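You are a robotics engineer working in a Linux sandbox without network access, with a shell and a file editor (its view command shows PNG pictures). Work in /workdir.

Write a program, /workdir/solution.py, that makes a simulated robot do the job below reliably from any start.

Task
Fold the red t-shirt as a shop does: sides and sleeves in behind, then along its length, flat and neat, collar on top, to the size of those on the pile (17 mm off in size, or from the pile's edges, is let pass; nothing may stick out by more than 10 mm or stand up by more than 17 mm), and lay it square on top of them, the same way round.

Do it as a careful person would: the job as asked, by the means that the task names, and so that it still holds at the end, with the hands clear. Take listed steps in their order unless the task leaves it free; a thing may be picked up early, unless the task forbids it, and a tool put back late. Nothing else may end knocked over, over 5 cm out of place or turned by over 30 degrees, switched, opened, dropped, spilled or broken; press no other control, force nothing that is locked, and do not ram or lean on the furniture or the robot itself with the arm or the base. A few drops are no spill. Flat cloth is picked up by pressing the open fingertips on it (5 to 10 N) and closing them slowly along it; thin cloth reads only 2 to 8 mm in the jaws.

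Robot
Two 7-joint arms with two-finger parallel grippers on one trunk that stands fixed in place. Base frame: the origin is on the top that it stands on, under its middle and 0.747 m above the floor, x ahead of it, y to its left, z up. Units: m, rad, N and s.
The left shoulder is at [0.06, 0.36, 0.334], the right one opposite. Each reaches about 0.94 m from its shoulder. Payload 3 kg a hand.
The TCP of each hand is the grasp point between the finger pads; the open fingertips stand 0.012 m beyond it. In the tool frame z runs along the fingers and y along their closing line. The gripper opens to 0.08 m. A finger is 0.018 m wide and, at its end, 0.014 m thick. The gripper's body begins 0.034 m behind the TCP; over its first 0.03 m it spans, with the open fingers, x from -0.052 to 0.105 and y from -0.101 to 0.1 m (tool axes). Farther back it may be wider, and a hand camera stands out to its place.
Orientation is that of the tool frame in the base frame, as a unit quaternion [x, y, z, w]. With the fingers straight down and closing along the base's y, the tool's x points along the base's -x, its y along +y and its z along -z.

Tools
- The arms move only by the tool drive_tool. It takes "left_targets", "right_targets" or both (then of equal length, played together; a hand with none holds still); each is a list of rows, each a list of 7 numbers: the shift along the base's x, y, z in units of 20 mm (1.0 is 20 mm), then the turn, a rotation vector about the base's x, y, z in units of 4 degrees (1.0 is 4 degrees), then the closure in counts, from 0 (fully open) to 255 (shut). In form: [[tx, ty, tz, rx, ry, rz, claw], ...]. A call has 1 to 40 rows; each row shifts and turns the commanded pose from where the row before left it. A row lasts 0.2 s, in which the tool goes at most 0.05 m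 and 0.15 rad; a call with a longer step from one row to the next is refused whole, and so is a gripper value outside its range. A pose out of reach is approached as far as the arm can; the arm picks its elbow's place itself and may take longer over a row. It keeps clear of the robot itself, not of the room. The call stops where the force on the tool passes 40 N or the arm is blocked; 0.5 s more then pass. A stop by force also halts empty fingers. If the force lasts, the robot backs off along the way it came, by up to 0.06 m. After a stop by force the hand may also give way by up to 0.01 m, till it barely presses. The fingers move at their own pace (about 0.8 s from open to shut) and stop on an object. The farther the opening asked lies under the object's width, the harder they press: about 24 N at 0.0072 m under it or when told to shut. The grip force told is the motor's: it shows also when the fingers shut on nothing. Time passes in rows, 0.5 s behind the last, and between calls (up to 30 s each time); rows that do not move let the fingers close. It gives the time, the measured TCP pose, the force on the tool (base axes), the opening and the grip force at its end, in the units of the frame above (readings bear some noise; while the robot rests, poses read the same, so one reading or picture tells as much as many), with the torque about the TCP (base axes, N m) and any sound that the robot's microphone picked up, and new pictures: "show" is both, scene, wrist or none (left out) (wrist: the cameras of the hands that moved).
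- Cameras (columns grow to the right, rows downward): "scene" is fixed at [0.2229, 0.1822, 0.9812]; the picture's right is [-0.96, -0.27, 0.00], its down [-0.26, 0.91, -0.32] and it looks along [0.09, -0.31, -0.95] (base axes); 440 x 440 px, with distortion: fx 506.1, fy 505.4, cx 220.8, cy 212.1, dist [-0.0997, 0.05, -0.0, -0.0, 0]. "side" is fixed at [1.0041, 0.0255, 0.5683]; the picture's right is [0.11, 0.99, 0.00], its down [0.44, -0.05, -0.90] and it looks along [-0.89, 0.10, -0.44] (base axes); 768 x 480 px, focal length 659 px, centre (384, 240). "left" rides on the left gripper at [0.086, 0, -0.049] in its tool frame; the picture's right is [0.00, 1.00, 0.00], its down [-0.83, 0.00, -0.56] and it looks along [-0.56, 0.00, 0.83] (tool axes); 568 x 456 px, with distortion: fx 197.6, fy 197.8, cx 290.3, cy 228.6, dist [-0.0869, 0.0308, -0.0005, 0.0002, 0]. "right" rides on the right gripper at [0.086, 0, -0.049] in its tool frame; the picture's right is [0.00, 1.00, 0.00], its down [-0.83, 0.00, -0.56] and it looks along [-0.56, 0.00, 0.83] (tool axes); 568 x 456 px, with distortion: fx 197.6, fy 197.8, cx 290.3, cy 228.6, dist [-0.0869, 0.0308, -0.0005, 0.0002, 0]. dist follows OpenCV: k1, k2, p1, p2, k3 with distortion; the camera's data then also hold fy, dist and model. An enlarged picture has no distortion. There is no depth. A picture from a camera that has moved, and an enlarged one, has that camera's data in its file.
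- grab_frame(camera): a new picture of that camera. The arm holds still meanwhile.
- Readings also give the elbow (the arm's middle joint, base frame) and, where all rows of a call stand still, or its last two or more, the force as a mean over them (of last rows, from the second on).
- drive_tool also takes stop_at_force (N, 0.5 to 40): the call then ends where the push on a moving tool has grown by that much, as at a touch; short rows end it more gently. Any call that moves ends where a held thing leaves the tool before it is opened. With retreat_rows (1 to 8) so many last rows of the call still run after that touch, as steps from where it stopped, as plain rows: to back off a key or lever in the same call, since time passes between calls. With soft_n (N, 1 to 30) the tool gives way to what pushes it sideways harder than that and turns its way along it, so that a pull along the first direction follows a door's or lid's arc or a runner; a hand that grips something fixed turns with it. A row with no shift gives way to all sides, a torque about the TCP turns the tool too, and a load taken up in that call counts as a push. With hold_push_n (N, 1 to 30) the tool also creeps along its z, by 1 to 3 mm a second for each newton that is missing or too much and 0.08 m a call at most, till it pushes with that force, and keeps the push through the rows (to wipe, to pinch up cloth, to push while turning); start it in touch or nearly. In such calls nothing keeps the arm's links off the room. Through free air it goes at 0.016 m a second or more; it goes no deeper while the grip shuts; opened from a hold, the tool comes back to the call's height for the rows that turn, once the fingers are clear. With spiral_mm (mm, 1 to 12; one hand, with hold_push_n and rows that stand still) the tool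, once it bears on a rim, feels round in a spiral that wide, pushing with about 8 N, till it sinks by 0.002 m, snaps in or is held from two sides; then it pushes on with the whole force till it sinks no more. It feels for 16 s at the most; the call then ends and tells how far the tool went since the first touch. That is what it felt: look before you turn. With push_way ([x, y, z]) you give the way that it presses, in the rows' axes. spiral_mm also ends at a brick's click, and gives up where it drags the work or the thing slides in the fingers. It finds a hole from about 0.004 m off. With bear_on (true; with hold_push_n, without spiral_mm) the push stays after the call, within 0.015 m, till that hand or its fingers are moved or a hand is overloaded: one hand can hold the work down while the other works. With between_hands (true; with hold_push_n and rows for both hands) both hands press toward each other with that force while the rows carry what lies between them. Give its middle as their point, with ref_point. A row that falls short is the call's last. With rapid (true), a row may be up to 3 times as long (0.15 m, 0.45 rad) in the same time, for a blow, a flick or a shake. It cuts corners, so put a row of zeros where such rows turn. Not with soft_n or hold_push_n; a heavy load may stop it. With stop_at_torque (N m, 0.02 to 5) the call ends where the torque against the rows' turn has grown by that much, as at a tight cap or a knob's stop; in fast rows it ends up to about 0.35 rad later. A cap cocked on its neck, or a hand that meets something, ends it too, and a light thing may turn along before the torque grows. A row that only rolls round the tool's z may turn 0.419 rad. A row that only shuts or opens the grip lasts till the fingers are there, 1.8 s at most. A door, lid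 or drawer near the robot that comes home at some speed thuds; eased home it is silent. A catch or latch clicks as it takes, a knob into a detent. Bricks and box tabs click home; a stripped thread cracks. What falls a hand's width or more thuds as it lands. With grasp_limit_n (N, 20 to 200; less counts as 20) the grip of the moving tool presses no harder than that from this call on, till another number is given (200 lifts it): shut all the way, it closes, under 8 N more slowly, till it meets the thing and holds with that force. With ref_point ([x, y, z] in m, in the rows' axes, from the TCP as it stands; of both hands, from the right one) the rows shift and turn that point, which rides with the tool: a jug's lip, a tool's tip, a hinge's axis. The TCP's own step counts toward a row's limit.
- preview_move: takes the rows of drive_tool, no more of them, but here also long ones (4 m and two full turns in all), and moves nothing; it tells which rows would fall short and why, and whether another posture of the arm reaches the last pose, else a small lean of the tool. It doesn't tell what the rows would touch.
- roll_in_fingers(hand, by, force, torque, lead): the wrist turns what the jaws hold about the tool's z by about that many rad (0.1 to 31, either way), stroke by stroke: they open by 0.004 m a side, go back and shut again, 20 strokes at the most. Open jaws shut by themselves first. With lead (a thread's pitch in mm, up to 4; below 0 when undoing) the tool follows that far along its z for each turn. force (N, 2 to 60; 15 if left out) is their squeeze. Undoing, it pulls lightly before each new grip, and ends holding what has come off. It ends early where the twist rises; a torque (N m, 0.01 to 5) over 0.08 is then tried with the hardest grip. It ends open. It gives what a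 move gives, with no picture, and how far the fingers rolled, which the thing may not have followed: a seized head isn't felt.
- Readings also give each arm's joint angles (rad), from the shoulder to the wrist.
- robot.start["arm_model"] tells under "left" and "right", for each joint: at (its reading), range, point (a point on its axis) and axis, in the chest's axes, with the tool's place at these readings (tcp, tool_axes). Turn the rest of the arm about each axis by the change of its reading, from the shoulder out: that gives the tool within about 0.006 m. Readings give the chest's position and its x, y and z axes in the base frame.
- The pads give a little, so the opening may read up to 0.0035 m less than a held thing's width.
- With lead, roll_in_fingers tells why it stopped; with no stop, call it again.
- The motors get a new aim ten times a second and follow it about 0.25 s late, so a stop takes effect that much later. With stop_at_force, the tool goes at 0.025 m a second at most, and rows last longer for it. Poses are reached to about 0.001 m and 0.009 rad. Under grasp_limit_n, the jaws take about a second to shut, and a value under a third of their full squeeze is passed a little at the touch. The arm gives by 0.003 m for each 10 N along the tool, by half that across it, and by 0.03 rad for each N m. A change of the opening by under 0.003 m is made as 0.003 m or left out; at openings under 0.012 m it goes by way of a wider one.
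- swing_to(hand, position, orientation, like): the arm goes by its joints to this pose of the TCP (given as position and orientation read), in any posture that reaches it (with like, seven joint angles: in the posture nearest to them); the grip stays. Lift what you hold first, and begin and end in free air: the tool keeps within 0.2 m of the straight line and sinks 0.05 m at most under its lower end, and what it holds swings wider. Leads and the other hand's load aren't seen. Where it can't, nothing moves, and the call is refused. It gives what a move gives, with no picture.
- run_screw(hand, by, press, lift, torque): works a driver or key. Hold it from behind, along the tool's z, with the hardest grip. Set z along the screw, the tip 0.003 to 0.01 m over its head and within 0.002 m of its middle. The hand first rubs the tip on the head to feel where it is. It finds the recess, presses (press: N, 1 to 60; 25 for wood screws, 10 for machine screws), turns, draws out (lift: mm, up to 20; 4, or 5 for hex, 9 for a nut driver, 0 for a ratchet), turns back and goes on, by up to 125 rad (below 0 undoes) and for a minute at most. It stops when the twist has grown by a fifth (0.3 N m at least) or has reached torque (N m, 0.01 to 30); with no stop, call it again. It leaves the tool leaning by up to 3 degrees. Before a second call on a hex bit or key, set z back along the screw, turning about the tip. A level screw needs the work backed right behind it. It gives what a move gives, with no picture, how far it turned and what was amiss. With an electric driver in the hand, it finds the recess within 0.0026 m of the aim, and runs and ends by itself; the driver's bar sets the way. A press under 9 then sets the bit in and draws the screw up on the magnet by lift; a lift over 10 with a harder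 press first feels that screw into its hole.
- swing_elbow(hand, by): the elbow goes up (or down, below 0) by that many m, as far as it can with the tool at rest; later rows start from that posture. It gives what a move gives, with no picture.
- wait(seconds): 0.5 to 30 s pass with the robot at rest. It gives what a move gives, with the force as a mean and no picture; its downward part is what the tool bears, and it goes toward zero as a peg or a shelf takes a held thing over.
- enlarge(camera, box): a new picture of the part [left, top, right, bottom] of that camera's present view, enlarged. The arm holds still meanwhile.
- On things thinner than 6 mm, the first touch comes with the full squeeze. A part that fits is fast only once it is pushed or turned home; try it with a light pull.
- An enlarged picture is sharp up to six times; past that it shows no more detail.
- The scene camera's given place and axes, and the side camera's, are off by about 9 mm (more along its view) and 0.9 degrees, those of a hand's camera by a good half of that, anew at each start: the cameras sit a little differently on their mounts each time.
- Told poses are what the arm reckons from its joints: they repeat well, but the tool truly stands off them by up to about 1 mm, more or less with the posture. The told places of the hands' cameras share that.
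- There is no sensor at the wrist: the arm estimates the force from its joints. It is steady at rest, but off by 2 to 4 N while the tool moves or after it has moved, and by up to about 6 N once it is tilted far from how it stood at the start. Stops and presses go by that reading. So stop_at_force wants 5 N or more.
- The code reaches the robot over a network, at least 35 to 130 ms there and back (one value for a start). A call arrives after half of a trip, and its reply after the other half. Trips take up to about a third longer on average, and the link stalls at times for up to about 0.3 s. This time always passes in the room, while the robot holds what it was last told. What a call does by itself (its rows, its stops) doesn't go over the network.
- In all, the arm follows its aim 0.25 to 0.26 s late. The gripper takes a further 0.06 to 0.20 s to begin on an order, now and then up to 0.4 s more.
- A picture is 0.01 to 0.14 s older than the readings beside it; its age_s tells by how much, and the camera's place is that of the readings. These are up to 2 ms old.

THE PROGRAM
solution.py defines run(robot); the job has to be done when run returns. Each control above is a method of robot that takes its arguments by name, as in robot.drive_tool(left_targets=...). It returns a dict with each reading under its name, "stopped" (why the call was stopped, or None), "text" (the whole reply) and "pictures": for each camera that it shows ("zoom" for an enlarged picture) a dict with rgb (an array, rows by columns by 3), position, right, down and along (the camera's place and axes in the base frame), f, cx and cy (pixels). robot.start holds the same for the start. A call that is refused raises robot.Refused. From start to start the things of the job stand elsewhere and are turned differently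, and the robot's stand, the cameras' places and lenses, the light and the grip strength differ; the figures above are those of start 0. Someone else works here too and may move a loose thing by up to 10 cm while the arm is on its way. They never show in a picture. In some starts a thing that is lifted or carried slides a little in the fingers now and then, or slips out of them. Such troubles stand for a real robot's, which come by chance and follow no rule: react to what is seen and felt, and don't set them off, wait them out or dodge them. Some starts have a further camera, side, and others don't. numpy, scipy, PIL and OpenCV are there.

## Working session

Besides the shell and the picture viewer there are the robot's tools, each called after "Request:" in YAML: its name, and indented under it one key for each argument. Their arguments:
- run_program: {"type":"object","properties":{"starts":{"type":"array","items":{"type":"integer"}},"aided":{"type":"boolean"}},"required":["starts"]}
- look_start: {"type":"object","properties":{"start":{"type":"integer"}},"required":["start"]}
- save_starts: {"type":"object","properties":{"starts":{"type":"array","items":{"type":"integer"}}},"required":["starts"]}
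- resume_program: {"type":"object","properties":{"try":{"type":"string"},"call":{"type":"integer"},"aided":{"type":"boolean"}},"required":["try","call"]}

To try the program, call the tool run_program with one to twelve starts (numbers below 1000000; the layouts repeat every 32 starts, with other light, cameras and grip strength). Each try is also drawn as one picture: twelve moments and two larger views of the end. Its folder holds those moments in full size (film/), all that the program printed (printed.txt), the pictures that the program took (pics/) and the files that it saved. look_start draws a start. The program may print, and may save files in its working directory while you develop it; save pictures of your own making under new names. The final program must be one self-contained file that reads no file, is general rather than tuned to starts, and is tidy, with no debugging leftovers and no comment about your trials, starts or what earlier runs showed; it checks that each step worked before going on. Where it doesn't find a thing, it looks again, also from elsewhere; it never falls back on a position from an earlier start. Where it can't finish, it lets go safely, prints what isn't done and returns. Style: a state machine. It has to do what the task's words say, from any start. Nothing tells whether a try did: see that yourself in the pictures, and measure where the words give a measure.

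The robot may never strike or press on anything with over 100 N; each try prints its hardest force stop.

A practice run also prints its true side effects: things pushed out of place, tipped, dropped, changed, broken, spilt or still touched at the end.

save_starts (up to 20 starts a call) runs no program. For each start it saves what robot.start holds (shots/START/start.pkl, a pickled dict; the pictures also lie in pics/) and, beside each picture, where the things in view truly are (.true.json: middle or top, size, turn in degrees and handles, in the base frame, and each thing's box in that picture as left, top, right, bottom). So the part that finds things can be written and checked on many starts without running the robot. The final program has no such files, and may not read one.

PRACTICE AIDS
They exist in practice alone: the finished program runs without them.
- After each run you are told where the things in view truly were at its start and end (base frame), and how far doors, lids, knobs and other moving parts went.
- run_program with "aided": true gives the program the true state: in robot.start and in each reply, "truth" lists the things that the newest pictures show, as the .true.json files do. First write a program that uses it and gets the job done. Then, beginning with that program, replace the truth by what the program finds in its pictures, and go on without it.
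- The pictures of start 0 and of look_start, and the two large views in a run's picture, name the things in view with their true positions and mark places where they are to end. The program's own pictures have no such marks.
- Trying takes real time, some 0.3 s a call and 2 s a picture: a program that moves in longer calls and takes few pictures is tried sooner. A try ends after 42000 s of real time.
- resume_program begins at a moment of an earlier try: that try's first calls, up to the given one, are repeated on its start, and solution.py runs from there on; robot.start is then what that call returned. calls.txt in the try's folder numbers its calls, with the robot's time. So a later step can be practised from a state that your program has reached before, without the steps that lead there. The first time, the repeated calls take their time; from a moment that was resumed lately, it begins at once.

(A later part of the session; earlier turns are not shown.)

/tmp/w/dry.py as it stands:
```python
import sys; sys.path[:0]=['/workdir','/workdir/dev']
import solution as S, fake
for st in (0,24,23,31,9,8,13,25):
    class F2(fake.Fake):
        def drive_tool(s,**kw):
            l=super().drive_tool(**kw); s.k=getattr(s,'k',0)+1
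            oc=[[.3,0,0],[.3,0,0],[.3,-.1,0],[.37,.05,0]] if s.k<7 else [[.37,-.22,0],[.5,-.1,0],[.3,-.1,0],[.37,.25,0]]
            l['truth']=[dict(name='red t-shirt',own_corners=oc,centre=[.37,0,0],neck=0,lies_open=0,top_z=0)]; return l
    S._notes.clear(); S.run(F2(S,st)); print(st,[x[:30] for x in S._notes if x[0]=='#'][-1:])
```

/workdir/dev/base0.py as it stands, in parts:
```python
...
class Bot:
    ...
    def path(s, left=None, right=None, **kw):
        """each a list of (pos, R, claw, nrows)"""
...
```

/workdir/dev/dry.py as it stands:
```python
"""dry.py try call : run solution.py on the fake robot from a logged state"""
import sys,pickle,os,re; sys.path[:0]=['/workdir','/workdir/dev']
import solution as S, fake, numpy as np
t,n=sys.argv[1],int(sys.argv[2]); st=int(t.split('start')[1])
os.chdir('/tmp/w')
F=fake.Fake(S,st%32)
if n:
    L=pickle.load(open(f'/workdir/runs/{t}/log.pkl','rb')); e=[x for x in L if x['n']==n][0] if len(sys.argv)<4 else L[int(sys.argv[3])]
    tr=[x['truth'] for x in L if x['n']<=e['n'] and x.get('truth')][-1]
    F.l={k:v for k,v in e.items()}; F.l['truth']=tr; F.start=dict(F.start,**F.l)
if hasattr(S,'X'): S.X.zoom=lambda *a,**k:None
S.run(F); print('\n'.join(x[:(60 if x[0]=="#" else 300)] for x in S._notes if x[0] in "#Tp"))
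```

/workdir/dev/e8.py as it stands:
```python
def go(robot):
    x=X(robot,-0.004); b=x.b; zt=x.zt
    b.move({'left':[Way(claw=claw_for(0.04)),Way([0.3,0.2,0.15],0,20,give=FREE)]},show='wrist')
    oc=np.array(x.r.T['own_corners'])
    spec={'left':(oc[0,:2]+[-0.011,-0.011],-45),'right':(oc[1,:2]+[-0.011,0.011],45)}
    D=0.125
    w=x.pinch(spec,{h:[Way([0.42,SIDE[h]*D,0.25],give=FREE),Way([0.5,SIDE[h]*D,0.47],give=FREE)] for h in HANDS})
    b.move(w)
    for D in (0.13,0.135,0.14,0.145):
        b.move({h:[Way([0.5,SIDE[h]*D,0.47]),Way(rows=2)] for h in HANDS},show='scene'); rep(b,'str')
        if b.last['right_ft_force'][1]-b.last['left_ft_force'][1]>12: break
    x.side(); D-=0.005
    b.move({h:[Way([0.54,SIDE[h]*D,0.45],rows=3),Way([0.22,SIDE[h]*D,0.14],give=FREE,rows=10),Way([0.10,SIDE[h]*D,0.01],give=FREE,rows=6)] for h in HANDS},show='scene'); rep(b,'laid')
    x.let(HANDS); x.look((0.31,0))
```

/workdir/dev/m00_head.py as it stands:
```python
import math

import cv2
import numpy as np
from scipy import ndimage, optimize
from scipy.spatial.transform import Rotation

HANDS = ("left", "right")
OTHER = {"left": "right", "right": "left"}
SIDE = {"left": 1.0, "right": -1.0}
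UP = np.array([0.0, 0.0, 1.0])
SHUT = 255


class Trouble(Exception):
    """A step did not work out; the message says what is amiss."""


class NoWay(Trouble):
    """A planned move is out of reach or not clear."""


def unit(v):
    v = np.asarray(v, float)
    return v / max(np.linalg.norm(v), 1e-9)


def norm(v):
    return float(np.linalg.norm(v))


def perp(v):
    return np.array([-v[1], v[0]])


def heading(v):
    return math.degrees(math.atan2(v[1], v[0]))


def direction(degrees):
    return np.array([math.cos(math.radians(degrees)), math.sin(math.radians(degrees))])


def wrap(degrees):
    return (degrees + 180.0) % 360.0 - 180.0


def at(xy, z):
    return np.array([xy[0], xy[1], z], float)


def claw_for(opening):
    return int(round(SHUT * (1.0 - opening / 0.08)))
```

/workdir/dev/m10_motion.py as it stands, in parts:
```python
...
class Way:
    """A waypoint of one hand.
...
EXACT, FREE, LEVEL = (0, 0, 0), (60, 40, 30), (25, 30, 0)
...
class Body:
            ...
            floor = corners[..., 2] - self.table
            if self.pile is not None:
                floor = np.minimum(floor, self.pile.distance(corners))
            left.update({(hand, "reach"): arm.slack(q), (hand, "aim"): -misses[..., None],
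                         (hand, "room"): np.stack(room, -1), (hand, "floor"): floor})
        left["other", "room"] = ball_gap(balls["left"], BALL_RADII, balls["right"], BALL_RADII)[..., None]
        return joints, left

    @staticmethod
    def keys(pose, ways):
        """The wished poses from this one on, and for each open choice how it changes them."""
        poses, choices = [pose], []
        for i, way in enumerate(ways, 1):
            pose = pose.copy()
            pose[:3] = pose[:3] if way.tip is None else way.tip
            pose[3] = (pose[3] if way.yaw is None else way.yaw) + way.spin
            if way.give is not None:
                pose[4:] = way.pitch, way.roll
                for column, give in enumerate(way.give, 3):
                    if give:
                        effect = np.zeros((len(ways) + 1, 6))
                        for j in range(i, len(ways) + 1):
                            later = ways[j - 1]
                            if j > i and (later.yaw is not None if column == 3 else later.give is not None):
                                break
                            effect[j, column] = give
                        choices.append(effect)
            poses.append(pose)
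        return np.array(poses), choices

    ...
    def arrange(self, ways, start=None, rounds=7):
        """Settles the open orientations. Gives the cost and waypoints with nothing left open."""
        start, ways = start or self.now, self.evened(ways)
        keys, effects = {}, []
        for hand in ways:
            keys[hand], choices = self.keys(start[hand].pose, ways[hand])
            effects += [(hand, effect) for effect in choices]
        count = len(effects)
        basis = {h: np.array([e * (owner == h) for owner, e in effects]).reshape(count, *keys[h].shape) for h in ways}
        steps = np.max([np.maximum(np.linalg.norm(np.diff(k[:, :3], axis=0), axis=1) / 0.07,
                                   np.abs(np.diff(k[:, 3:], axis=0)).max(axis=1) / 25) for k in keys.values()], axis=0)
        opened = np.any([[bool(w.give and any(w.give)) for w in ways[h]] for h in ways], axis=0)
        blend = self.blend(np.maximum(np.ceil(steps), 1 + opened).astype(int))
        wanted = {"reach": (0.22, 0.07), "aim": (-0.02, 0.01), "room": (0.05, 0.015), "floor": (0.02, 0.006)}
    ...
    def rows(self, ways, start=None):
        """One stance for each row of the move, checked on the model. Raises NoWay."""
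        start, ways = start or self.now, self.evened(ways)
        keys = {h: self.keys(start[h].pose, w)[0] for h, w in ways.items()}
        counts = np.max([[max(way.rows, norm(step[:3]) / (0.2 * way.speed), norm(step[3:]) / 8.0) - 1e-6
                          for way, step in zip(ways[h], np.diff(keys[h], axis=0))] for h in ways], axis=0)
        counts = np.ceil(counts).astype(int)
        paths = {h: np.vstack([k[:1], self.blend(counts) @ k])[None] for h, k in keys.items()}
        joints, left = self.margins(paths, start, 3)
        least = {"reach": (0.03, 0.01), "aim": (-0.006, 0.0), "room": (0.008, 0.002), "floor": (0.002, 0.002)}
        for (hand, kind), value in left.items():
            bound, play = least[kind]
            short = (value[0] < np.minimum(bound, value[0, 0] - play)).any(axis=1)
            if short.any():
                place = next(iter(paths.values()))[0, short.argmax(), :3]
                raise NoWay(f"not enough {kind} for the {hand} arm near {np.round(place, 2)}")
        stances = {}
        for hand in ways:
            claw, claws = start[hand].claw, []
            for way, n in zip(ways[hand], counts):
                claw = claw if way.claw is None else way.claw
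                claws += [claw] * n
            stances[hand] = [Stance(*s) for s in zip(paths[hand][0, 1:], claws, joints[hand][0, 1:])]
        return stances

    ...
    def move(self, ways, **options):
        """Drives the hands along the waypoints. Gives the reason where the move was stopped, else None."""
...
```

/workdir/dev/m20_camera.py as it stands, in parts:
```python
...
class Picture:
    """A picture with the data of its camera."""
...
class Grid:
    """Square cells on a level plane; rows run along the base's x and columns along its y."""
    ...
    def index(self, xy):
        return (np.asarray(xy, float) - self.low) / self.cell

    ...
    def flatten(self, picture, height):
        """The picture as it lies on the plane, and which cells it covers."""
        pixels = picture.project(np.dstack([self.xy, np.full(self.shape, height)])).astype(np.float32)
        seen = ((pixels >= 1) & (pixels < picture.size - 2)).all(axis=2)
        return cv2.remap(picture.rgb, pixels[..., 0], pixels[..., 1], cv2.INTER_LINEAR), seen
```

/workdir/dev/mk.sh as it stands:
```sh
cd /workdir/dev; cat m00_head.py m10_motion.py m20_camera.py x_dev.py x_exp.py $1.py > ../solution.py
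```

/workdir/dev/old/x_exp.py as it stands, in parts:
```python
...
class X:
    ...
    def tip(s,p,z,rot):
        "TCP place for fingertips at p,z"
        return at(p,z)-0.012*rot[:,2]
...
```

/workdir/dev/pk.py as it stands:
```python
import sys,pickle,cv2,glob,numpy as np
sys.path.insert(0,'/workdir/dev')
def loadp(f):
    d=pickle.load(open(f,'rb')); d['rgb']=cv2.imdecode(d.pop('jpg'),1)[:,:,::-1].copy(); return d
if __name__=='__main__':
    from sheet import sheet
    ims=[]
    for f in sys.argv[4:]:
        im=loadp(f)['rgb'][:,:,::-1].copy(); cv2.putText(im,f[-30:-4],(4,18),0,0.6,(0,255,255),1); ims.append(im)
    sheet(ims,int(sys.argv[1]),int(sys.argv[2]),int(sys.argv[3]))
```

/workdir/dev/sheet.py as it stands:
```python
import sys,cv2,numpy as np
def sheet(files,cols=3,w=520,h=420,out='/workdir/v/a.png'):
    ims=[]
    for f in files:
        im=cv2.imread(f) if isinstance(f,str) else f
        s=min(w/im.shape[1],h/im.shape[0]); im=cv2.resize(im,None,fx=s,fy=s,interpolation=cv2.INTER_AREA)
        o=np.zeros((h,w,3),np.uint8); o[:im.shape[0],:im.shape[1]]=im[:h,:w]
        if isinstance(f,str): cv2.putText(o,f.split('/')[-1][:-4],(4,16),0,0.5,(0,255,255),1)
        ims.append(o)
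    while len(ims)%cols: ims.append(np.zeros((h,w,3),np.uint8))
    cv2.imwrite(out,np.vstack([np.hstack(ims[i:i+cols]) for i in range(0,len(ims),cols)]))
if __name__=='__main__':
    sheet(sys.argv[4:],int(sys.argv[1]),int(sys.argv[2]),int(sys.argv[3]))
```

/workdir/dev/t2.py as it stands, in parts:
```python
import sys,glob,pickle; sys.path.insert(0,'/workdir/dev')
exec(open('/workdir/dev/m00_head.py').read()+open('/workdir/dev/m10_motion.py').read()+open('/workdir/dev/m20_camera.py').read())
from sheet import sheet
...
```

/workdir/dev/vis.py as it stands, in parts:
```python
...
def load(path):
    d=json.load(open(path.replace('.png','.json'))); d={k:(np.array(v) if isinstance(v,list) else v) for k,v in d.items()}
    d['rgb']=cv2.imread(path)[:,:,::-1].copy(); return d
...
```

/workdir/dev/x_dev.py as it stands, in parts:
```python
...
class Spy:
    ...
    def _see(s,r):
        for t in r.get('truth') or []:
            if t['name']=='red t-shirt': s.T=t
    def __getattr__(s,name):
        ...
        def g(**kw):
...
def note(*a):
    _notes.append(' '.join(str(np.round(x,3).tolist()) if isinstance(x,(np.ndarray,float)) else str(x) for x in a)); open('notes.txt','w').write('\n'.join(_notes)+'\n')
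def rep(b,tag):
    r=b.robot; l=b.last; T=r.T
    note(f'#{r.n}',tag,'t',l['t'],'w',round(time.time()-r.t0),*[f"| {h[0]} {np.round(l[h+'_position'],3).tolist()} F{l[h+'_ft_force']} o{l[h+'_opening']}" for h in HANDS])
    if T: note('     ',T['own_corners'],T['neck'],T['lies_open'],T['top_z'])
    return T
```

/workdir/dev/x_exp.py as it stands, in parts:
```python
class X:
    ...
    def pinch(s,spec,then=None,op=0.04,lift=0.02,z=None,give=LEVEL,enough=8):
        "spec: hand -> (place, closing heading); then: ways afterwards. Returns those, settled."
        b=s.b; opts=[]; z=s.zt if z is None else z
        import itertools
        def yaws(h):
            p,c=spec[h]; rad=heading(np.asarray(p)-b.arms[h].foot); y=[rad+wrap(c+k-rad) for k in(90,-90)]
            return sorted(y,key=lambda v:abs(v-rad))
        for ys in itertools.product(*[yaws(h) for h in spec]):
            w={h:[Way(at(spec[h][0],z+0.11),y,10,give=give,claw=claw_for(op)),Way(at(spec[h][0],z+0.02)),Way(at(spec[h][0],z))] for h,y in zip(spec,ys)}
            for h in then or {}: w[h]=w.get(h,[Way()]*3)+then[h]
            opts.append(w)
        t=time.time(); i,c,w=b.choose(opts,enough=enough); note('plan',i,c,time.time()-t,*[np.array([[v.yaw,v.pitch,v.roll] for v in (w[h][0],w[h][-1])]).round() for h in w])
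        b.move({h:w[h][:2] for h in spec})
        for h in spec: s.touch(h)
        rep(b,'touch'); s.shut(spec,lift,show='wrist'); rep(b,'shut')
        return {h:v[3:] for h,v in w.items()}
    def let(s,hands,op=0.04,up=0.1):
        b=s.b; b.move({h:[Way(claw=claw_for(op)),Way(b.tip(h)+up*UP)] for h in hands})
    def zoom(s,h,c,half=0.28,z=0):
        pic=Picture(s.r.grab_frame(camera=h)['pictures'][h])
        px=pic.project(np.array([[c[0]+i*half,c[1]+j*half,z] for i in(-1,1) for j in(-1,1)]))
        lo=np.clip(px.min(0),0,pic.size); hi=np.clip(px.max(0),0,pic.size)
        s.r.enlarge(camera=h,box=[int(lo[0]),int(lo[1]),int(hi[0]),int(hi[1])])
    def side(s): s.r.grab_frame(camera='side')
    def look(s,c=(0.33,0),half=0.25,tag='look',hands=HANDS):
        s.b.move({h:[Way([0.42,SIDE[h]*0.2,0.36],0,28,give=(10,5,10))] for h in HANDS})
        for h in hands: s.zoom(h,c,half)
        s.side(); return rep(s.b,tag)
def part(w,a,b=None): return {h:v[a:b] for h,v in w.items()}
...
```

```bash
cd /workdir; cat runs/015_start0/notes.txt; cd runs/015_start0; python3 ../../dev/pk.py 2 700 450 p*_side.pkl p*zoom.pkl
```

```text
plan 0 0.774 0.068 [[44.0, 12.0, 0.0], [41.0, -0.0, 2.0]] [[-44.0, 12.0, 0.0], [-42.0, 1.0, -3.0]]
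#4 touch t 55.9 w 30 | l [0.496, 0.148, 0.007] F[0.0, 1.2, 2.1] o0.0398 | r [0.488, -0.158, 0.007] F[-0.4, -0.6, 1.6] o0.0398
      [[0.506, 0.156, -0.006], [0.496, -0.168, -0.001], [0.177, -0.232, -0.006], [0.181, 0.242, -0.006]] [0.236, 0.004, -0.006] 0.79 0.018
#5 shut t 57.5 w 41 | l [0.496, 0.147, 0.027] F[0.7, 0.6, 0.3] o0.0035 | r [0.488, -0.157, 0.026] F[-1.1, 2.5, -1.6] o0.0031
      [[0.503, 0.155, 0.02], [0.487, -0.156, 0.013], [0.177, -0.232, -0.006], [0.183, 0.24, -0.006]] [0.237, 0.002, -0.006] 0.78 0.028
#7 str t 61.5 w 66 | l [0.499, 0.131, 0.482] F[2.6, -0.5, -1.0] o0.0035 | r [0.5, -0.13, 0.482] F[-0.9, 0.2, -1.2] o0.0031
      [[0.508, 0.138, 0.478], [0.501, -0.13, 0.469], [0.51, -0.175, 0.125], [0.53, 0.161, 0.13]] [0.491, 0.008, 0.054] 0.19 0.481
#8 str t 62.8 w 72 | l [0.5, 0.136, 0.482] F[1.6, -0.5, 0.1] o0.0035 | r [0.5, -0.135, 0.482] F[-2.0, 0.1, -0.8] o0.0031
      [[0.509, 0.144, 0.478], [0.502, -0.135, 0.468], [0.522, -0.173, 0.125], [0.532, 0.162, 0.131]] [0.487, 0.009, 0.056] 0.18 0.481
#9 str t 64.0 w 79 | l [0.5, 0.14, 0.482] F[0.1, -1.8, 0.0] o0.0035 | r [0.5, -0.14, 0.482] F[-1.8, 0.9, -1.6] o0.0031
      [[0.509, 0.148, 0.477], [0.502, -0.14, 0.469], [0.525, -0.174, 0.126], [0.532, 0.158, 0.129]] [0.484, 0.008, 0.057] 0.18 0.481
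#10 str t 65.2 w 85 | l [0.499, 0.146, 0.482] F[0.9, -1.1, 0.1] o0.0035 | r [0.5, -0.144, 0.482] F[-1.2, 0.6, -0.5] o0.0031
      [[0.508, 0.153, 0.477], [0.502, -0.144, 0.469], [0.527, -0.175, 0.125], [0.531, 0.163, 0.129]] [0.483, 0.009, 0.058] 0.16 0.481
#12 laid t 69.8 w 116 | l [0.106, 0.138, 0.02] F[2.0, 1.6, 2.1] o0.0035 | r [0.107, -0.138, 0.019] F[-0.2, -0.3, -0.7] o0.0031
      [[0.114, 0.139, 0.01], [0.1, -0.139, 0.008], [0.352, -0.161, -0.006], [0.281, 0.16, -0.006]] [0.47, 0.042, -0.006] 0.82 0.026
#19 look t 74.1 w 132 | l [0.426, 0.2, 0.371] F[-1.2, 1.8, 1.4] o0.0398 | r [0.425, -0.2, 0.37] F[-1.9, -1.0, -1.6] o0.0402
      [[0.103, 0.149, 0.026], [0.096, -0.132, 0.012], [0.352, -0.161, -0.006], [0.281, 0.16, -0.006]] [0.47, 0.042, -0.006] 0.83 0.026
```

View /workdir/v/a.png

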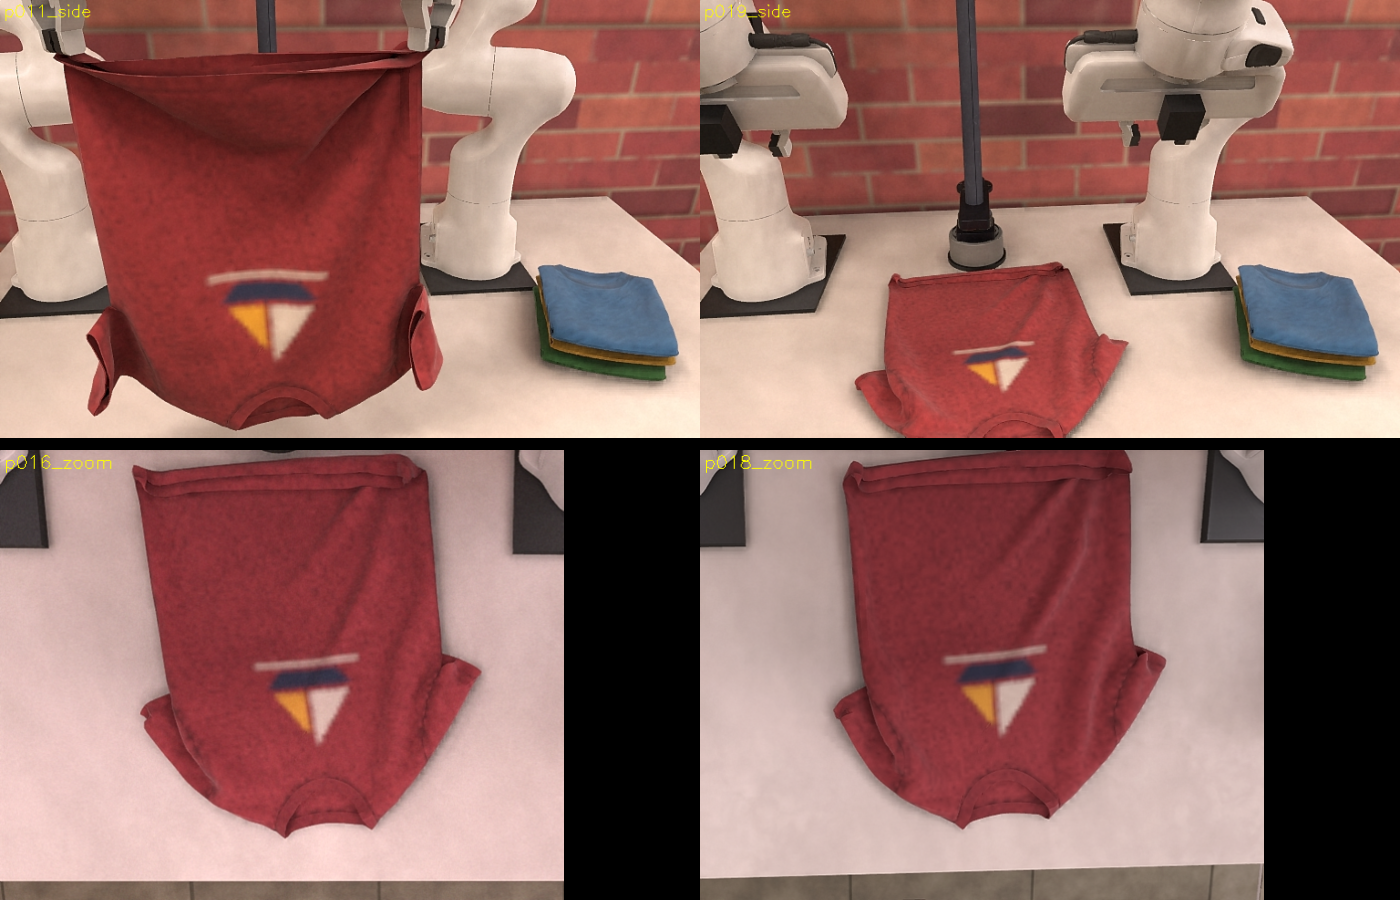

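```bash
cd /workdir; cat > dev/rect.py <<'E'
"""rect.py x0 x1 y0 y1 z cols files: top-down views (x down, y right) with 5 cm ticks and true corners"""
import sys,os,re,pickle; sys.path.insert(0,'/workdir/dev')
exec(open('/workdir/dev/m00_head.py').read()+open('/workdir/dev/m20_camera.py').read())
from pk import loadp
from sheet import sheet
def truth_at(f):
    n=int(re.search(r'p(\d+)_',os.path.basename(f)).group(1)); L=pickle.load(open(os.path.join(os.path.dirname(f),'log.pkl'),'rb')); T={}
    for e in L:
        if e['n']<=n:
            for t in e.get('truth') or []: T[t['name']]=t
    return T
def rect(f,x0,x1,y0,y1,z,px=500):
    cell=max(x1-x0,y1-y0)/px; g=Grid((x0,y0),(x1,y1),cell); im,seen=g.flatten(Picture(loadp(f)),z); im=im[:,:,::-1].copy()
    P=lambda p:tuple(int(round(v)) for v in g.index(p[:2])[::-1])
    for x in np.arange(math.ceil(x0/.05)*.05,x1,.05):
        for y in np.arange(math.ceil(y0/.05)*.05,y1,.05): cv2.circle(im,P([x,y]),1,(255,255,0),-1)
        if round(x*20)%2==0: cv2.putText(im,f'{x:.1f}',(0,P([x,0])[1]+4),0,0.4,(255,0,0),1)
    for y in np.arange(math.ceil(y0/.1)*.1,y1,.1): cv2.putText(im,f'{y:.1f}',(P([0,y])[0]-10,im.shape[0]-3),0,0.4,(255,0,0),1)
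    T=truth_at(f).get('red t-shirt')
    if T:
        for i,p in enumerate(T['own_corners']+[T['neck']]): cv2.circle(im,P(p),4,(0,255,0),1); cv2.putText(im,str(i),P(np.array(p)+0.004),0,0.4,(0,255,0),1)
    cv2.putText(im,f[-27:-4],(30,12),0,0.45,(0,0,0),1)
    return im
if __name__=='__main__':
    a=[float(v) for v in sys.argv[1:6]]; px=int(os.environ.get('PX',500)); ims=[rect(f,*a,px) for f in sys.argv[7:]]
    sheet(ims,int(sys.argv[6]),ims[0].shape[1],ims[0].shape[0])
E
python3 dev/rect.py 0.05 0.55 -0.27 0.27 -0.004 2 runs/015_start0/p*zoom.pkl
```

```text
(no output)
```

View /workdir/v/a.png

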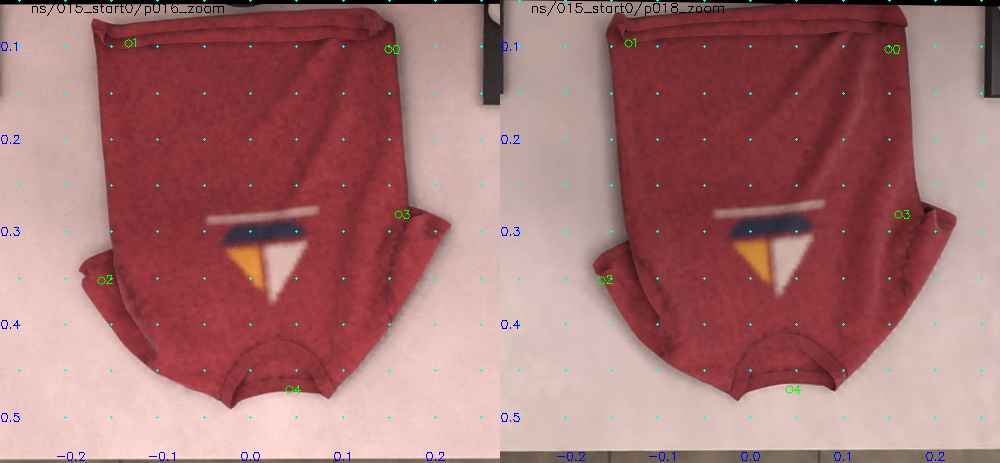

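```bash
cd /workdir; cat > dev/e9.py <<'E'
def flap(x,line,sgn):
    "open the collar flap; sgn: way from hem to collar along x"
    b=x.b; zt=x.zt; n=np.array(x.r.T['neck']); p=n[:2]+[sgn*0.014,0]; R=abs(line-p[0]); note('flap',p,R)
    arc=[Way([line-sgn*R*math.cos(a),p[1],zt+0.004+0.8*R*math.sin(a)]) for a in np.radians([30,60,90,120,150])]+[Way([line+sgn*(R+0.004),p[1],zt+0.006],rows=2)]
    h='left'
    b.move({'right':[Way([0.42,-0.33,0.3],0,give=FREE)]})
    w=x.pinch({h:(p,90)},{h:arc},lift=0.008,give=(10,30,0)); b.move(w,show='wrist'); rep(b,'flapped'); x.let([h])
def go(robot):
    x=X(robot,-0.004); b=x.b; zt=x.zt; D=0.216
    P=lambda h,X,Z:[X,SIDE[h]*D,Z]
    c,w=b.arrange({h:[Way(P(h,0.3,0.36),give=FREE),Way(P(h,0.13,0.37),give=FREE,pitch=30),Way(rows=1),Way(P(h,0.17,0.32),rows=2),Way(P(h,0.40,0.08),give=FREE,rows=8),Way(P(h,0.49,zt+0.006),give=FREE,rows=5)] for h in HANDS})
    note('plan',c,*[np.array([[v.yaw,v.pitch,v.roll] for v in w[h]]).round() for h in w])
    b.move(w,show='scene'); rep(b,'laid'); x.let(HANDS); T=x.look(hands=['right'])
    flap(x,0.48,1); T=x.look(hands=['right'])
E
sh dev/mk.sh e9; python3 dev/dry.py 009_start0 18
```

```text
plan 2.931 [[-10.0, 20.0, -6.0], [-24.0, 57.0, -4.0], [-24.0, 57.0, -4.0], [-24.0, 57.0, -4.0], [-22.0, 6.0, 1.0], [-23.0, 1.0, 1.0]] [[9.0, 21.0, 5.0], [22.0, 58.0, 4.0], [22.0, 58.0, 4.0], [22.0, 58.0, 4.0], [20.0, 3.0, -2.0], [21.0, -0.0, -1.0]]
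#1 laid t 49.9 w 0 | l [0.49, 0.216, 0.014] F[2.5, 0.3, 0.9]
#4 look t 52.9 w 0 | l [0.426, 0.2, 0.371] F[2.5, 0.3, 0.9] 
plan 0 0.427 0.025 [[-0.0, 14.0, 0.0], [-0.0, 14.0, 0.0]]
#7 touch t 58.6 w 0 | l [0.341, -0.001, 0.006] F[2.5, 0.3, 0
#8 shut t 60.1 w 0 | l [0.341, -0.001, 0.014] F[2.5, 0.3, 0.
#9 flapped t 63.0 w 0 | l [0.629, -0.001, 0.014] F[2.5, 0.3,
#12 look t 66.6 w 0 | l [0.426, 0.2, 0.371] F[2.5, 0.3, 0.9]
```

Request:
resume_program:
  try: "009_start0"
  call: 18
  aided: true

```text
start 0: the program ran to its end; ended at 69 s after 16 calls; force stops 0; side effects: red tee on the floor; picture: runs/016_start0/film.png
truly, at the start (base frame, m): red t-shirt middle [0.292, 0.045, 0.014], its own corners (two of the hem, then the upper outer ends) [[0.328, 0.087, -0.004], [0.291, 0.038, -0.006], [0.236, 0.087, -0.006], [0.38, -0.041, -0.006]], the middle of its top edge [0.265, -0.006, -0.005], 22% lying open; folded blue t-shirt middle [0.279, 0.497, 0.045], turned 71.0 degrees; folded yellow t-shirt middle [0.271, 0.503, 0.023], turned 72.0 degrees; folded green t-shirt middle [0.275, 0.494, 0.003], turned 70.0 degrees
truly, at the end (base frame, m): red t-shirt middle [0.577, 0.02, -0.728], its own corners (two of the hem, then the upper outer ends) [[0.64, 0.142, -0.698], [0.607, -0.069, -0.708], [0.524, -0.201, -0.744], [0.546, 0.231, -0.743]], the middle of its top edge [0.542, 0.016, -0.746], 29% lying open
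```

```bash
cd /workdir; cat runs/016_start0/notes.txt; python3 dev/rect.py 0.05 0.6 -0.28 0.28 -0.004 2 runs/016_start0/p*zoom.pkl
```

```text
plan 2.932 [[-10.0, 20.0, -6.0], [-24.0, 57.0, -4.0], [-24.0, 57.0, -4.0], [-24.0, 57.0, -4.0], [-22.0, 6.0, 1.0], [-23.0, 1.0, 1.0]] [[9.0, 21.0, 6.0], [22.0, 58.0, 4.0], [22.0, 58.0, 4.0], [22.0, 58.0, 4.0], [20.0, 3.0, -2.0], [21.0, -0.0, -1.0]]
#1 laid t 50.4 w 57 | l [0.49, 0.216, 0.014] F[0.7, -0.6, 1.5] o0.0035 | r [0.49, -0.216, 0.014] F[-1.9, -0.4, -1.5] o0.0039
      [[0.206, 0.17, -0.006], [0.195, -0.152, -0.001], [0.476, -0.219, 0.013], [0.474, 0.223, 0.0]] [0.422, -0.001, -0.001] 0.74 0.02
#6 look t 54.1 w 72 | l [0.425, 0.2, 0.371] F[0.0, 1.1, -0.9] o0.0398 | r [0.425, -0.199, 0.371] F[-0.8, -0.2, -0.9] o0.0398
      [[0.206, 0.17, -0.006], [0.195, -0.152, -0.001], [0.502, -0.239, 0.013], [0.479, 0.232, 0.01]] [0.421, -0.002, -0.001] 0.75 0.018
flap [0.435, -0.002] 0.045
plan 0 0.245 0.014 [[-0.0, 12.0, 0.0], [-0.0, 12.0, 0.0]]
#9 touch t 60.2 w 81 | l [0.439, -0.003, 0.011] F[1.0, 0.4, 3.4] o0.0398 | r [0.421, -0.329, 0.312] F[-0.9, 1.2, -0.1] o0.0398
      [[0.207, 0.17, -0.006], [0.195, -0.152, -0.001], [0.502, -0.239, 0.013], [0.479, 0.232, 0.01]] [0.422, -0.002, 0.0] 0.75 0.018
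#10 shut t 62.3 w 95 | l [0.437, -0.002, 0.019] F[-1.0, 0.7, -0.6] o0.0051 | r [0.421, -0.329, 0.312] F[-0.9, 1.2, -0.1] o0.0398
      [[0.213, 0.169, -0.006], [0.2, -0.152, -0.002], [0.496, -0.23, 0.011], [0.476, 0.223, 0.008]] [0.422, -0.002, 0.02] 0.71 0.023
#11 flapped t 64.3 w 110 | l [0.53, -0.002, 0.014] F[0.5, 1.0, 1.3] o0.0051 | r [0.421, -0.329, 0.312] F[-1.0, 1.1, -0.1] o0.0398
      [[0.268, 0.102, -0.006], [0.268, -0.092, 0.001], [0.566, -0.229, -0.006], [0.542, 0.231, 0.011]] [0.515, -0.001, 0.015] 0.59 0.018
#16 look t 68.4 w 138 | l [0.425, 0.2, 0.37] F[1.7, 0.7, -0.1] o0.0402 | r [0.426, -0.199, 0.37] F[-0.5, -1.6, -1.1] o0.0398
      [[0.64, 0.142, -0.698], [0.607, -0.069, -0.708], [0.524, -0.201, -0.744], [0.546, 0.231, -0.743]] [0.542, 0.016, -0.746] 0.29 -0.675
```

View /workdir/v/a.png

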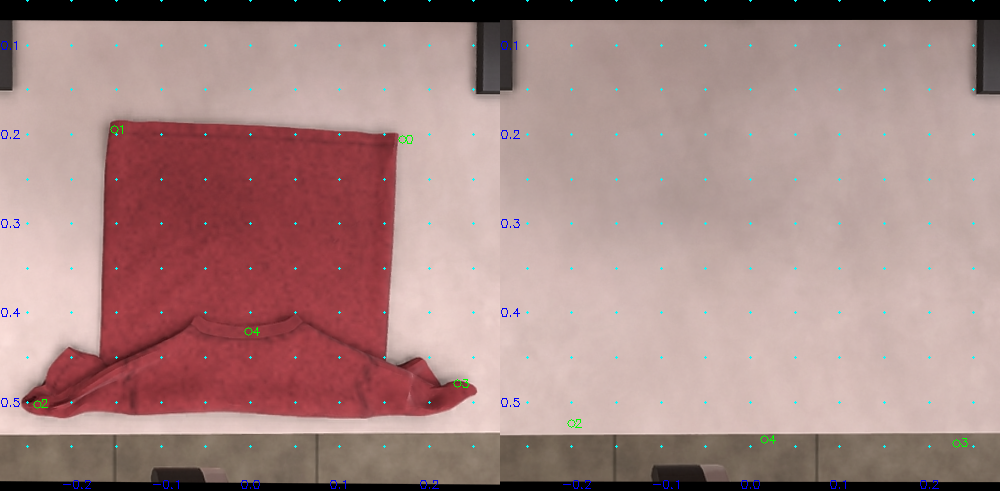

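```bash
cd /workdir
cat > dev/e10.py <<'E'
def go(robot):
    x=X(robot,-0.004); b=x.b; zt=x.zt
    b.move({'left':[Way(claw=claw_for(0.04)),Way([0.3,0.2,0.15],0,20,give=FREE)]},show='wrist')
    oc=np.array(x.r.T['own_corners'])
    spec={'left':(oc[0,:2]+[-0.011,-0.013],-60),'right':(oc[1,:2]+[-0.011,0.013],60)}
    D=0.146; P=lambda h,X,Z:[X,SIDE[h]*D,zt+Z]
    w=x.pinch(spec,{h:[Way(P(h,0.53,0.04)),Way(P(h,0.665,0.06),give=FREE),Way(P(h,0.42,0.315),give=FREE,rows=9),Way(P(h,0.36,0.29),rows=2),Way(P(h,0.14,0.06),give=FREE,rows=8),Way(P(h,0.085,0.006),give=FREE,rows=3)] for h in HANDS},op=0.034)
    b.move(part(w,0,3)); x.side(); rep(b,'top'); b.move(part(w,3),show='scene'); rep(b,'laid')
    x.let(HANDS); x.look((0.31,0))
E
sh dev/mk.sh e10; python3 dev/dry.py 012_start0 2
```

```text
not enough reach for the left arm near [0.2  0.15 0.11]
TROUBLE not enough reach for the left arm near [0.2  0.15 0.11]
```

Request:
resume_program:
  try: "012_start0"
  call: 20
  aided: true

```text
start 0: the program ran to its end; ended at 50 s after 1 calls; force stops 0; side effects: none; picture: runs/017_start0/film.png
truly, at the start (base frame, m): red t-shirt middle [0.292, 0.045, 0.014], its own corners (two of the hem, then the upper outer ends) [[0.328, 0.087, -0.004], [0.291, 0.038, -0.006], [0.236, 0.087, -0.006], [0.38, -0.041, -0.006]], the middle of its top edge [0.265, -0.006, -0.005], 22% lying open; folded blue t-shirt middle [0.279, 0.497, 0.045], turned 71.0 degrees; folded yellow t-shirt middle [0.271, 0.503, 0.023], turned 72.0 degrees; folded green t-shirt middle [0.275, 0.494, 0.003], turned 70.0 degrees
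truly, at the end (base frame, m): red t-shirt middle [0.289, 0.001, -0.002], its own corners (two of the hem, then the upper outer ends) [[0.505, 0.157, -0.006], [0.497, -0.167, 0.002], [0.177, -0.232, -0.006], [0.181, 0.242, -0.006]], the middle of its top edge [0.236, 0.004, -0.006], 79% lying open; folded blue t-shirt middle [0.279, 0.497, 0.045], turned 71.0 degrees; folded yellow t-shirt middle [0.271, 0.503, 0.023], turned 72.0 degrees; folded green t-shirt middle [0.275, 0.494, 0.003], turned 70.0 degrees
not enough reach for the left arm near [0.2  0.15 0.11]
```

```bash
cd /workdir; tail -6 runs/017_start0/notes.txt; python3 dev/rect.py 0.03 0.58 -0.28 0.28 -0.004 2 runs/017_start0/p*zoom.pkl; cp v/a.png v/b.png; python3 dev/pk.py 2 500 312 runs/017_start0/p*side.pkl; python3 -c "
import cv2,numpy as np
a=cv2.imread('v/a.png');b=cv2.imread('v/b.png');cv2.imwrite('v/a.png',np.vstack([a,b[:,:1000]]))"
```

```text
TROUBLE not enough reach for the left arm near [0.2  0.15 0.11]Traceback (most recent call last):
  File "/workdir/dev/rect.py", line 25, in <module>
    a=[float(v) for v in sys.argv[1:6]]; px=int(os.environ.get('PX',500)); ims=[rect(f,*a,px) for f in sys.argv[7:]]
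                                                                                ~~~~^^^^^^^^^
  File "/workdir/dev/rect.py", line 13, in rect
    cell=max(x1-x0,y1-y0)/px; g=Grid((x0,y0),(x1,y1),cell); im,seen=g.flatten(Picture(loadp(f)),z); im=im[:,:,::-1].copy()
                                                                                      ~~~~~^^^
  File "/workdir/dev/pk.py", line 4, in loadp
    d=pickle.load(open(f,'rb')); d['rgb']=cv2.imdecode(d.pop('jpg'),1)[:,:,::-1].copy(); return d
                  ~~~~^^^^^^^^
FileNotFoundError: [Errno 2] No such file or directory: 'runs/017_start0/p*zoom.pkl'
Traceback (most recent call last):
  File "/workdir/dev/pk.py", line 9, in <module>
    im=loadp(f)['rgb'][:,:,::-1].copy(); cv2.putText(im,f[-30:-4],(4,18),0,0.6,(0,255,255),1); ims.append(im)
       ~~~~~^^^
  File "/workdir/dev/pk.py", line 4, in loadp
    d=pickle.load(open(f,'rb')); d['rgb']=cv2.imdecode(d.pop('jpg'),1)[:,:,::-1].copy(); return d
                  ~~~~^^^^^^^^
FileNotFoundError: [Errno 2] No such file or directory: 'runs/017_start0/p*side.pkl'
```

View /workdir/v/a.png

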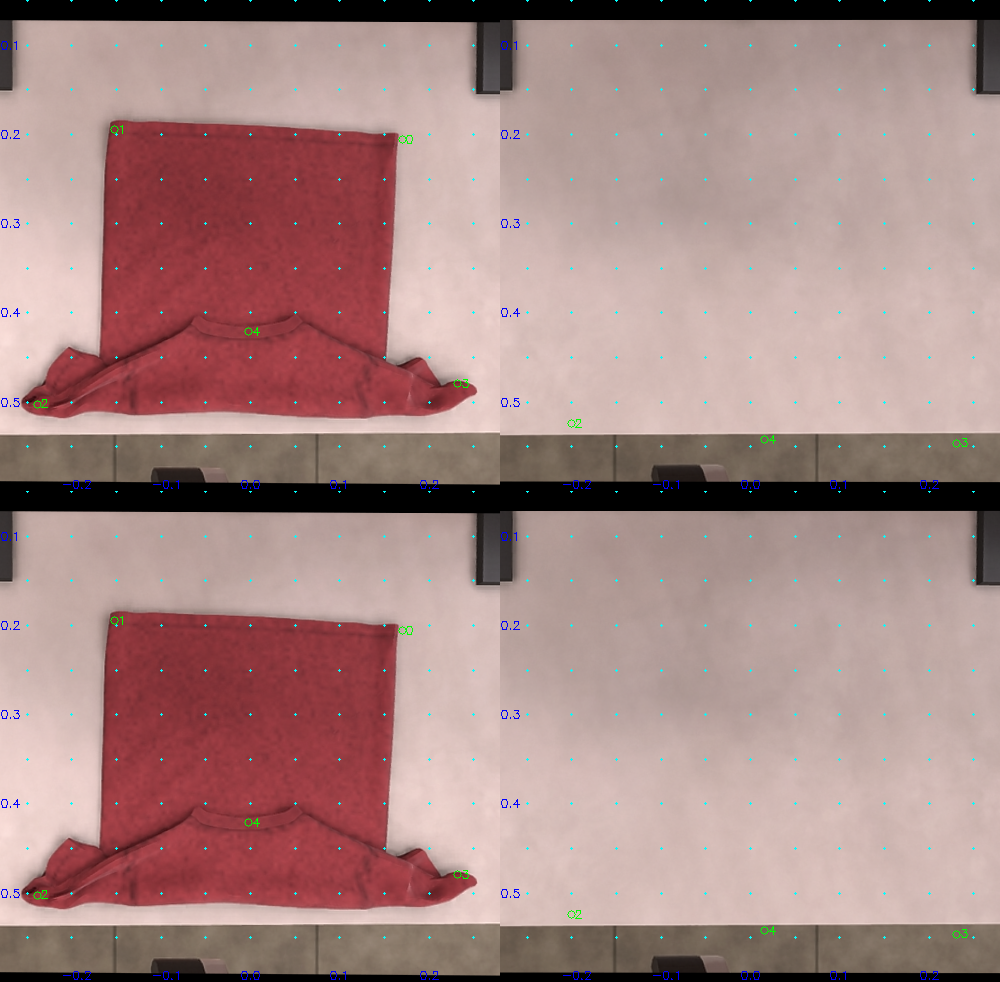

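```bash
cd /workdir; python3 - <<'E'
s=open('dev/m10_motion.py').read()
s=s.replace('''    @staticmethod
    def keys(pose, ways):
        """The wished poses from this one on, and for each open choice how it changes them."""
        poses, choices = [pose], []''','''    def keys(self, hand, pose, ways):
        """The wished poses from this one on, and for each open choice how it changes them."""
        poses, choices = [pose], []''')
s=s.replace('''                pose[4:] = way.pitch, way.roll
''','''                outward = pose[:2] - self.arms[hand].foot
                lean = np.interp(norm(outward), [0.15, 0.22, 0.32, 0.45], [40, 28, 14, 0])
                easy = lean * direction(heading(outward) - pose[3]) * (np.array(way.give[1:]) >= 20)
                pose[4:] = easy + [way.pitch, way.roll]
''')
s=s.replace("self.keys(start[hand].pose, ways[hand])","self.keys(hand, start[hand].pose, ways[hand])").replace("self.keys(start[h].pose, w)","self.keys(h, start[h].pose, w)")
open('dev/m10_motion.py','w').write(s)
s=open('dev/x_exp.py').read()
s=s.replace("y,10,give=give","y,give=give")
open('dev/x_exp.py','w').write(s)
E
sh dev/mk.sh e10; python3 dev/dry.py 012_start0 2
```

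```text
not enough reach for the left arm near [0.08 0.15 0.07]
plan 1 16.991 1.492 [[30.0, 9.0, 0.0], [8.0, 28.0, -13.0]] [[145.0, -6.0, 0.0], [94.0, 18.0, -16.0]]
#4 touch t 58.0 w 2 | l [0.497, 0.145, 0.006] F[2.7, 0.9, 1.
#5 shut t 59.5 w 2 | l [0.497, 0.145, 0.026] F[2.7, 0.9, 1.4
#7 top t 63.0 w 2 | l [0.422, 0.144, 0.323] F[2.7, 0.9, 1.4]
#8 laid t 66.3 w 2 | l [0.091, 0.144, 0.012] F[2.7, 0.9, 1.4
TROUBLE not enough reach for the left arm near [0.08 0.15 0.07]
```

```bash
cd /workdir; python3 - <<'E'
s=open('dev/e10.py').read()
s=s.replace("[-0.011,-0.013],-60)","[-0.011,-0.011],-45)").replace("[-0.011,0.013],60)","[-0.011,0.011],45)")
s=s.replace("Way(P(h,0.42,0.315),give=FREE,rows=9)","Way(P(h,0.42,0.315),give=FREE,rows=9,spin=-45*SIDE[h])").replace("Way(P(h,0.14,0.06),give=FREE,rows=8)","Way(P(h,0.14,0.06),give=FREE,rows=8,spin=-45*SIDE[h])")
open('dev/e10.py','w').write(s)
E
sh dev/mk.sh e10; python3 dev/dry.py 012_start0 2
cat > dev/show.sh <<'E'
#!/bin/sh
# show.sh run x0 x1 y0 y1 z : side pictures above rectified zooms
cd /workdir; R=runs/$1; python3 dev/rect.py ${2:-0.03} ${3:-0.58} ${4:--0.28} ${5:-0.28} ${6:--0.004} 3 $R/p*zoom.pkl; cp v/a.png v/b.png; python3 dev/pk.py 3 500 312 $R/p*side.pkl; python3 -c "
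import cv2,numpy as np
a=cv2.imread('v/a.png');b=cv2.imread('v/b.png');w=max(a.shape[1],b.shape[1]);p=lambda m:np.pad(m,((0,0),(0,w-m.shape[1]),(0,0)));cv2.imwrite('v/a.png',np.vstack([p(a),p(b)]))"
E
```

```text
not enough reach for the left arm near [0.08 0.15 0.07]
plan 0 10.27 1.46 [[46.0, 8.0, 0.0], [3.0, 31.0, -9.0]] [[-47.0, 10.0, 0.0], [-3.0, 32.0, 9.0]]
#4 touch t 55.6 w 1 | l [0.496, 0.147, 0.006] F[2.7, 0.9, 1.
#5 shut t 57.1 w 2 | l [0.496, 0.147, 0.026] F[2.7, 0.9, 1.4
#7 top t 60.4 w 2 | l [0.42, 0.145, 0.323] F[2.7, 0.9, 1.4] 
#8 laid t 63.5 w 2 | l [0.091, 0.144, 0.012] F[2.7, 0.9, 1.4
TROUBLE not enough reach for the left arm near [0.08 0.15 0.07]
```

```bash
cd /workdir; python3 - <<'E'
s=open('dev/x_exp.py').read()
s=s.replace("Way(b.tip(h)+up*UP)] for h in hands})","Way(b.tip(h)+0.025*UP),Way(b.tip(h)+up*UP+0.06*at(unit(b.tip(h)[:2]-b.arms[h].foot+[0.1,0]),0)*(norm(b.tip(h)[:2]-b.arms[h].foot)<0.33),give=FREE)] for h in hands})")
open('dev/x_exp.py','w').write(s)
s=open('dev/e10.py').read()
s=s.replace("0.085,0.006","0.10,0.006").replace("0.665","0.675").replace("0.42,0.315","0.43,0.315").replace("0.14,0.06","0.155,0.06")
open('dev/e10.py','w').write(s)
E
sh dev/mk.sh e10; python3 dev/dry.py 012_start0 2
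```

```text
plan 0 7.222 0.296 [[47.0, 8.0, 0.0], [-1.0, 30.0, -9.0]] [[-47.0, 11.0, 0.0], [2.0, 31.0, 9.0]]
#4 touch t 55.8 w 0 | l [0.496, 0.147, 0.006] F[2.7, 0.9, 1.
#5 shut t 57.3 w 0 | l [0.496, 0.147, 0.026] F[2.7, 0.9, 1.4
#7 top t 60.8 w 0 | l [0.43, 0.145, 0.323] F[2.7, 0.9, 1.4] 
#8 laid t 63.9 w 0 | l [0.106, 0.144, 0.012] F[2.7, 0.9, 1.4
#11 look t 68.5 w 0 | l [0.426, 0.202, 0.371] F[2.7, 0.9, 1.
```

Request:
resume_program:
  try: "012_start0"
  call: 20
  aided: true

```text
start 0: the program ran to its end; ended at 71 s after 15 calls; force stops 0; side effects: none; picture: runs/018_start0/film.png
truly, at the start (base frame, m): red t-shirt middle [0.292, 0.045, 0.014], its own corners (two of the hem, then the upper outer ends) [[0.328, 0.087, -0.004], [0.291, 0.038, -0.006], [0.236, 0.087, -0.006], [0.38, -0.041, -0.006]], the middle of its top edge [0.265, -0.006, -0.005], 22% lying open; folded blue t-shirt middle [0.279, 0.497, 0.045], turned 71.0 degrees; folded yellow t-shirt middle [0.271, 0.503, 0.023], turned 72.0 degrees; folded green t-shirt middle [0.275, 0.494, 0.003], turned 70.0 degrees
truly, at the end (base frame, m): red t-shirt middle [0.248, 0.02, 0.0], its own corners (two of the hem, then the upper outer ends) [[0.102, 0.15, 0.026], [0.089, -0.142, 0.017], [0.368, -0.203, 0.003], [0.307, 0.262, -0.002]], the middle of its top edge [0.239, 0.014, -0.006], 64% lying open
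```

```bash
cd /workdir; tail -8 runs/018_start0/notes.txt; sh dev/show.sh 018_start0
```

```text
#5 shut t 58.1 w 43 | l [0.495, 0.148, 0.027] F[0.1, 0.5, -0.8] o0.0031 | r [0.487, -0.158, 0.026] F[-0.2, -0.7, -3.3] o0.0023
      [[0.505, 0.158, 0.023], [0.494, -0.165, 0.021], [0.177, -0.232, -0.006], [0.182, 0.241, -0.006]] [0.237, 0.003, -0.006] 0.78 0.025
#7 top t 61.8 w 71 | l [0.43, 0.145, 0.323] F[1.4, -0.6, 1.8] o0.0031 | r [0.43, -0.144, 0.322] F[-0.1, -0.9, -1.2] o0.0023
      [[0.443, 0.152, 0.322], [0.44, -0.15, 0.32], [0.389, -0.231, 0.0], [0.381, 0.237, -0.006]] [0.278, 0.001, -0.006] 0.38 0.322
#8 laid t 65.1 w 95 | l [0.106, 0.144, 0.012] F[1.2, -0.5, 3.4] o0.0031 | r [0.106, -0.144, 0.012] F[-0.6, 1.9, 0.7] o0.0023
      [[0.117, 0.144, 0.004], [0.114, -0.144, 0.003], [0.37, -0.204, 0.003], [0.311, 0.261, -0.002]] [0.239, 0.013, -0.006] 0.64 0.027
#15 look t 70.4 w 117 | l [0.426, 0.202, 0.371] F[0.2, 1.3, 0.4] o0.0402 | r [0.425, -0.2, 0.37] F[-2.9, 0.3, -0.4] o0.0402
      [[0.102, 0.15, 0.026], [0.089, -0.142, 0.017], [0.368, -0.203, 0.003], [0.307, 0.262, -0.002]] [0.239, 0.014, -0.006] 0.64 0.027
```

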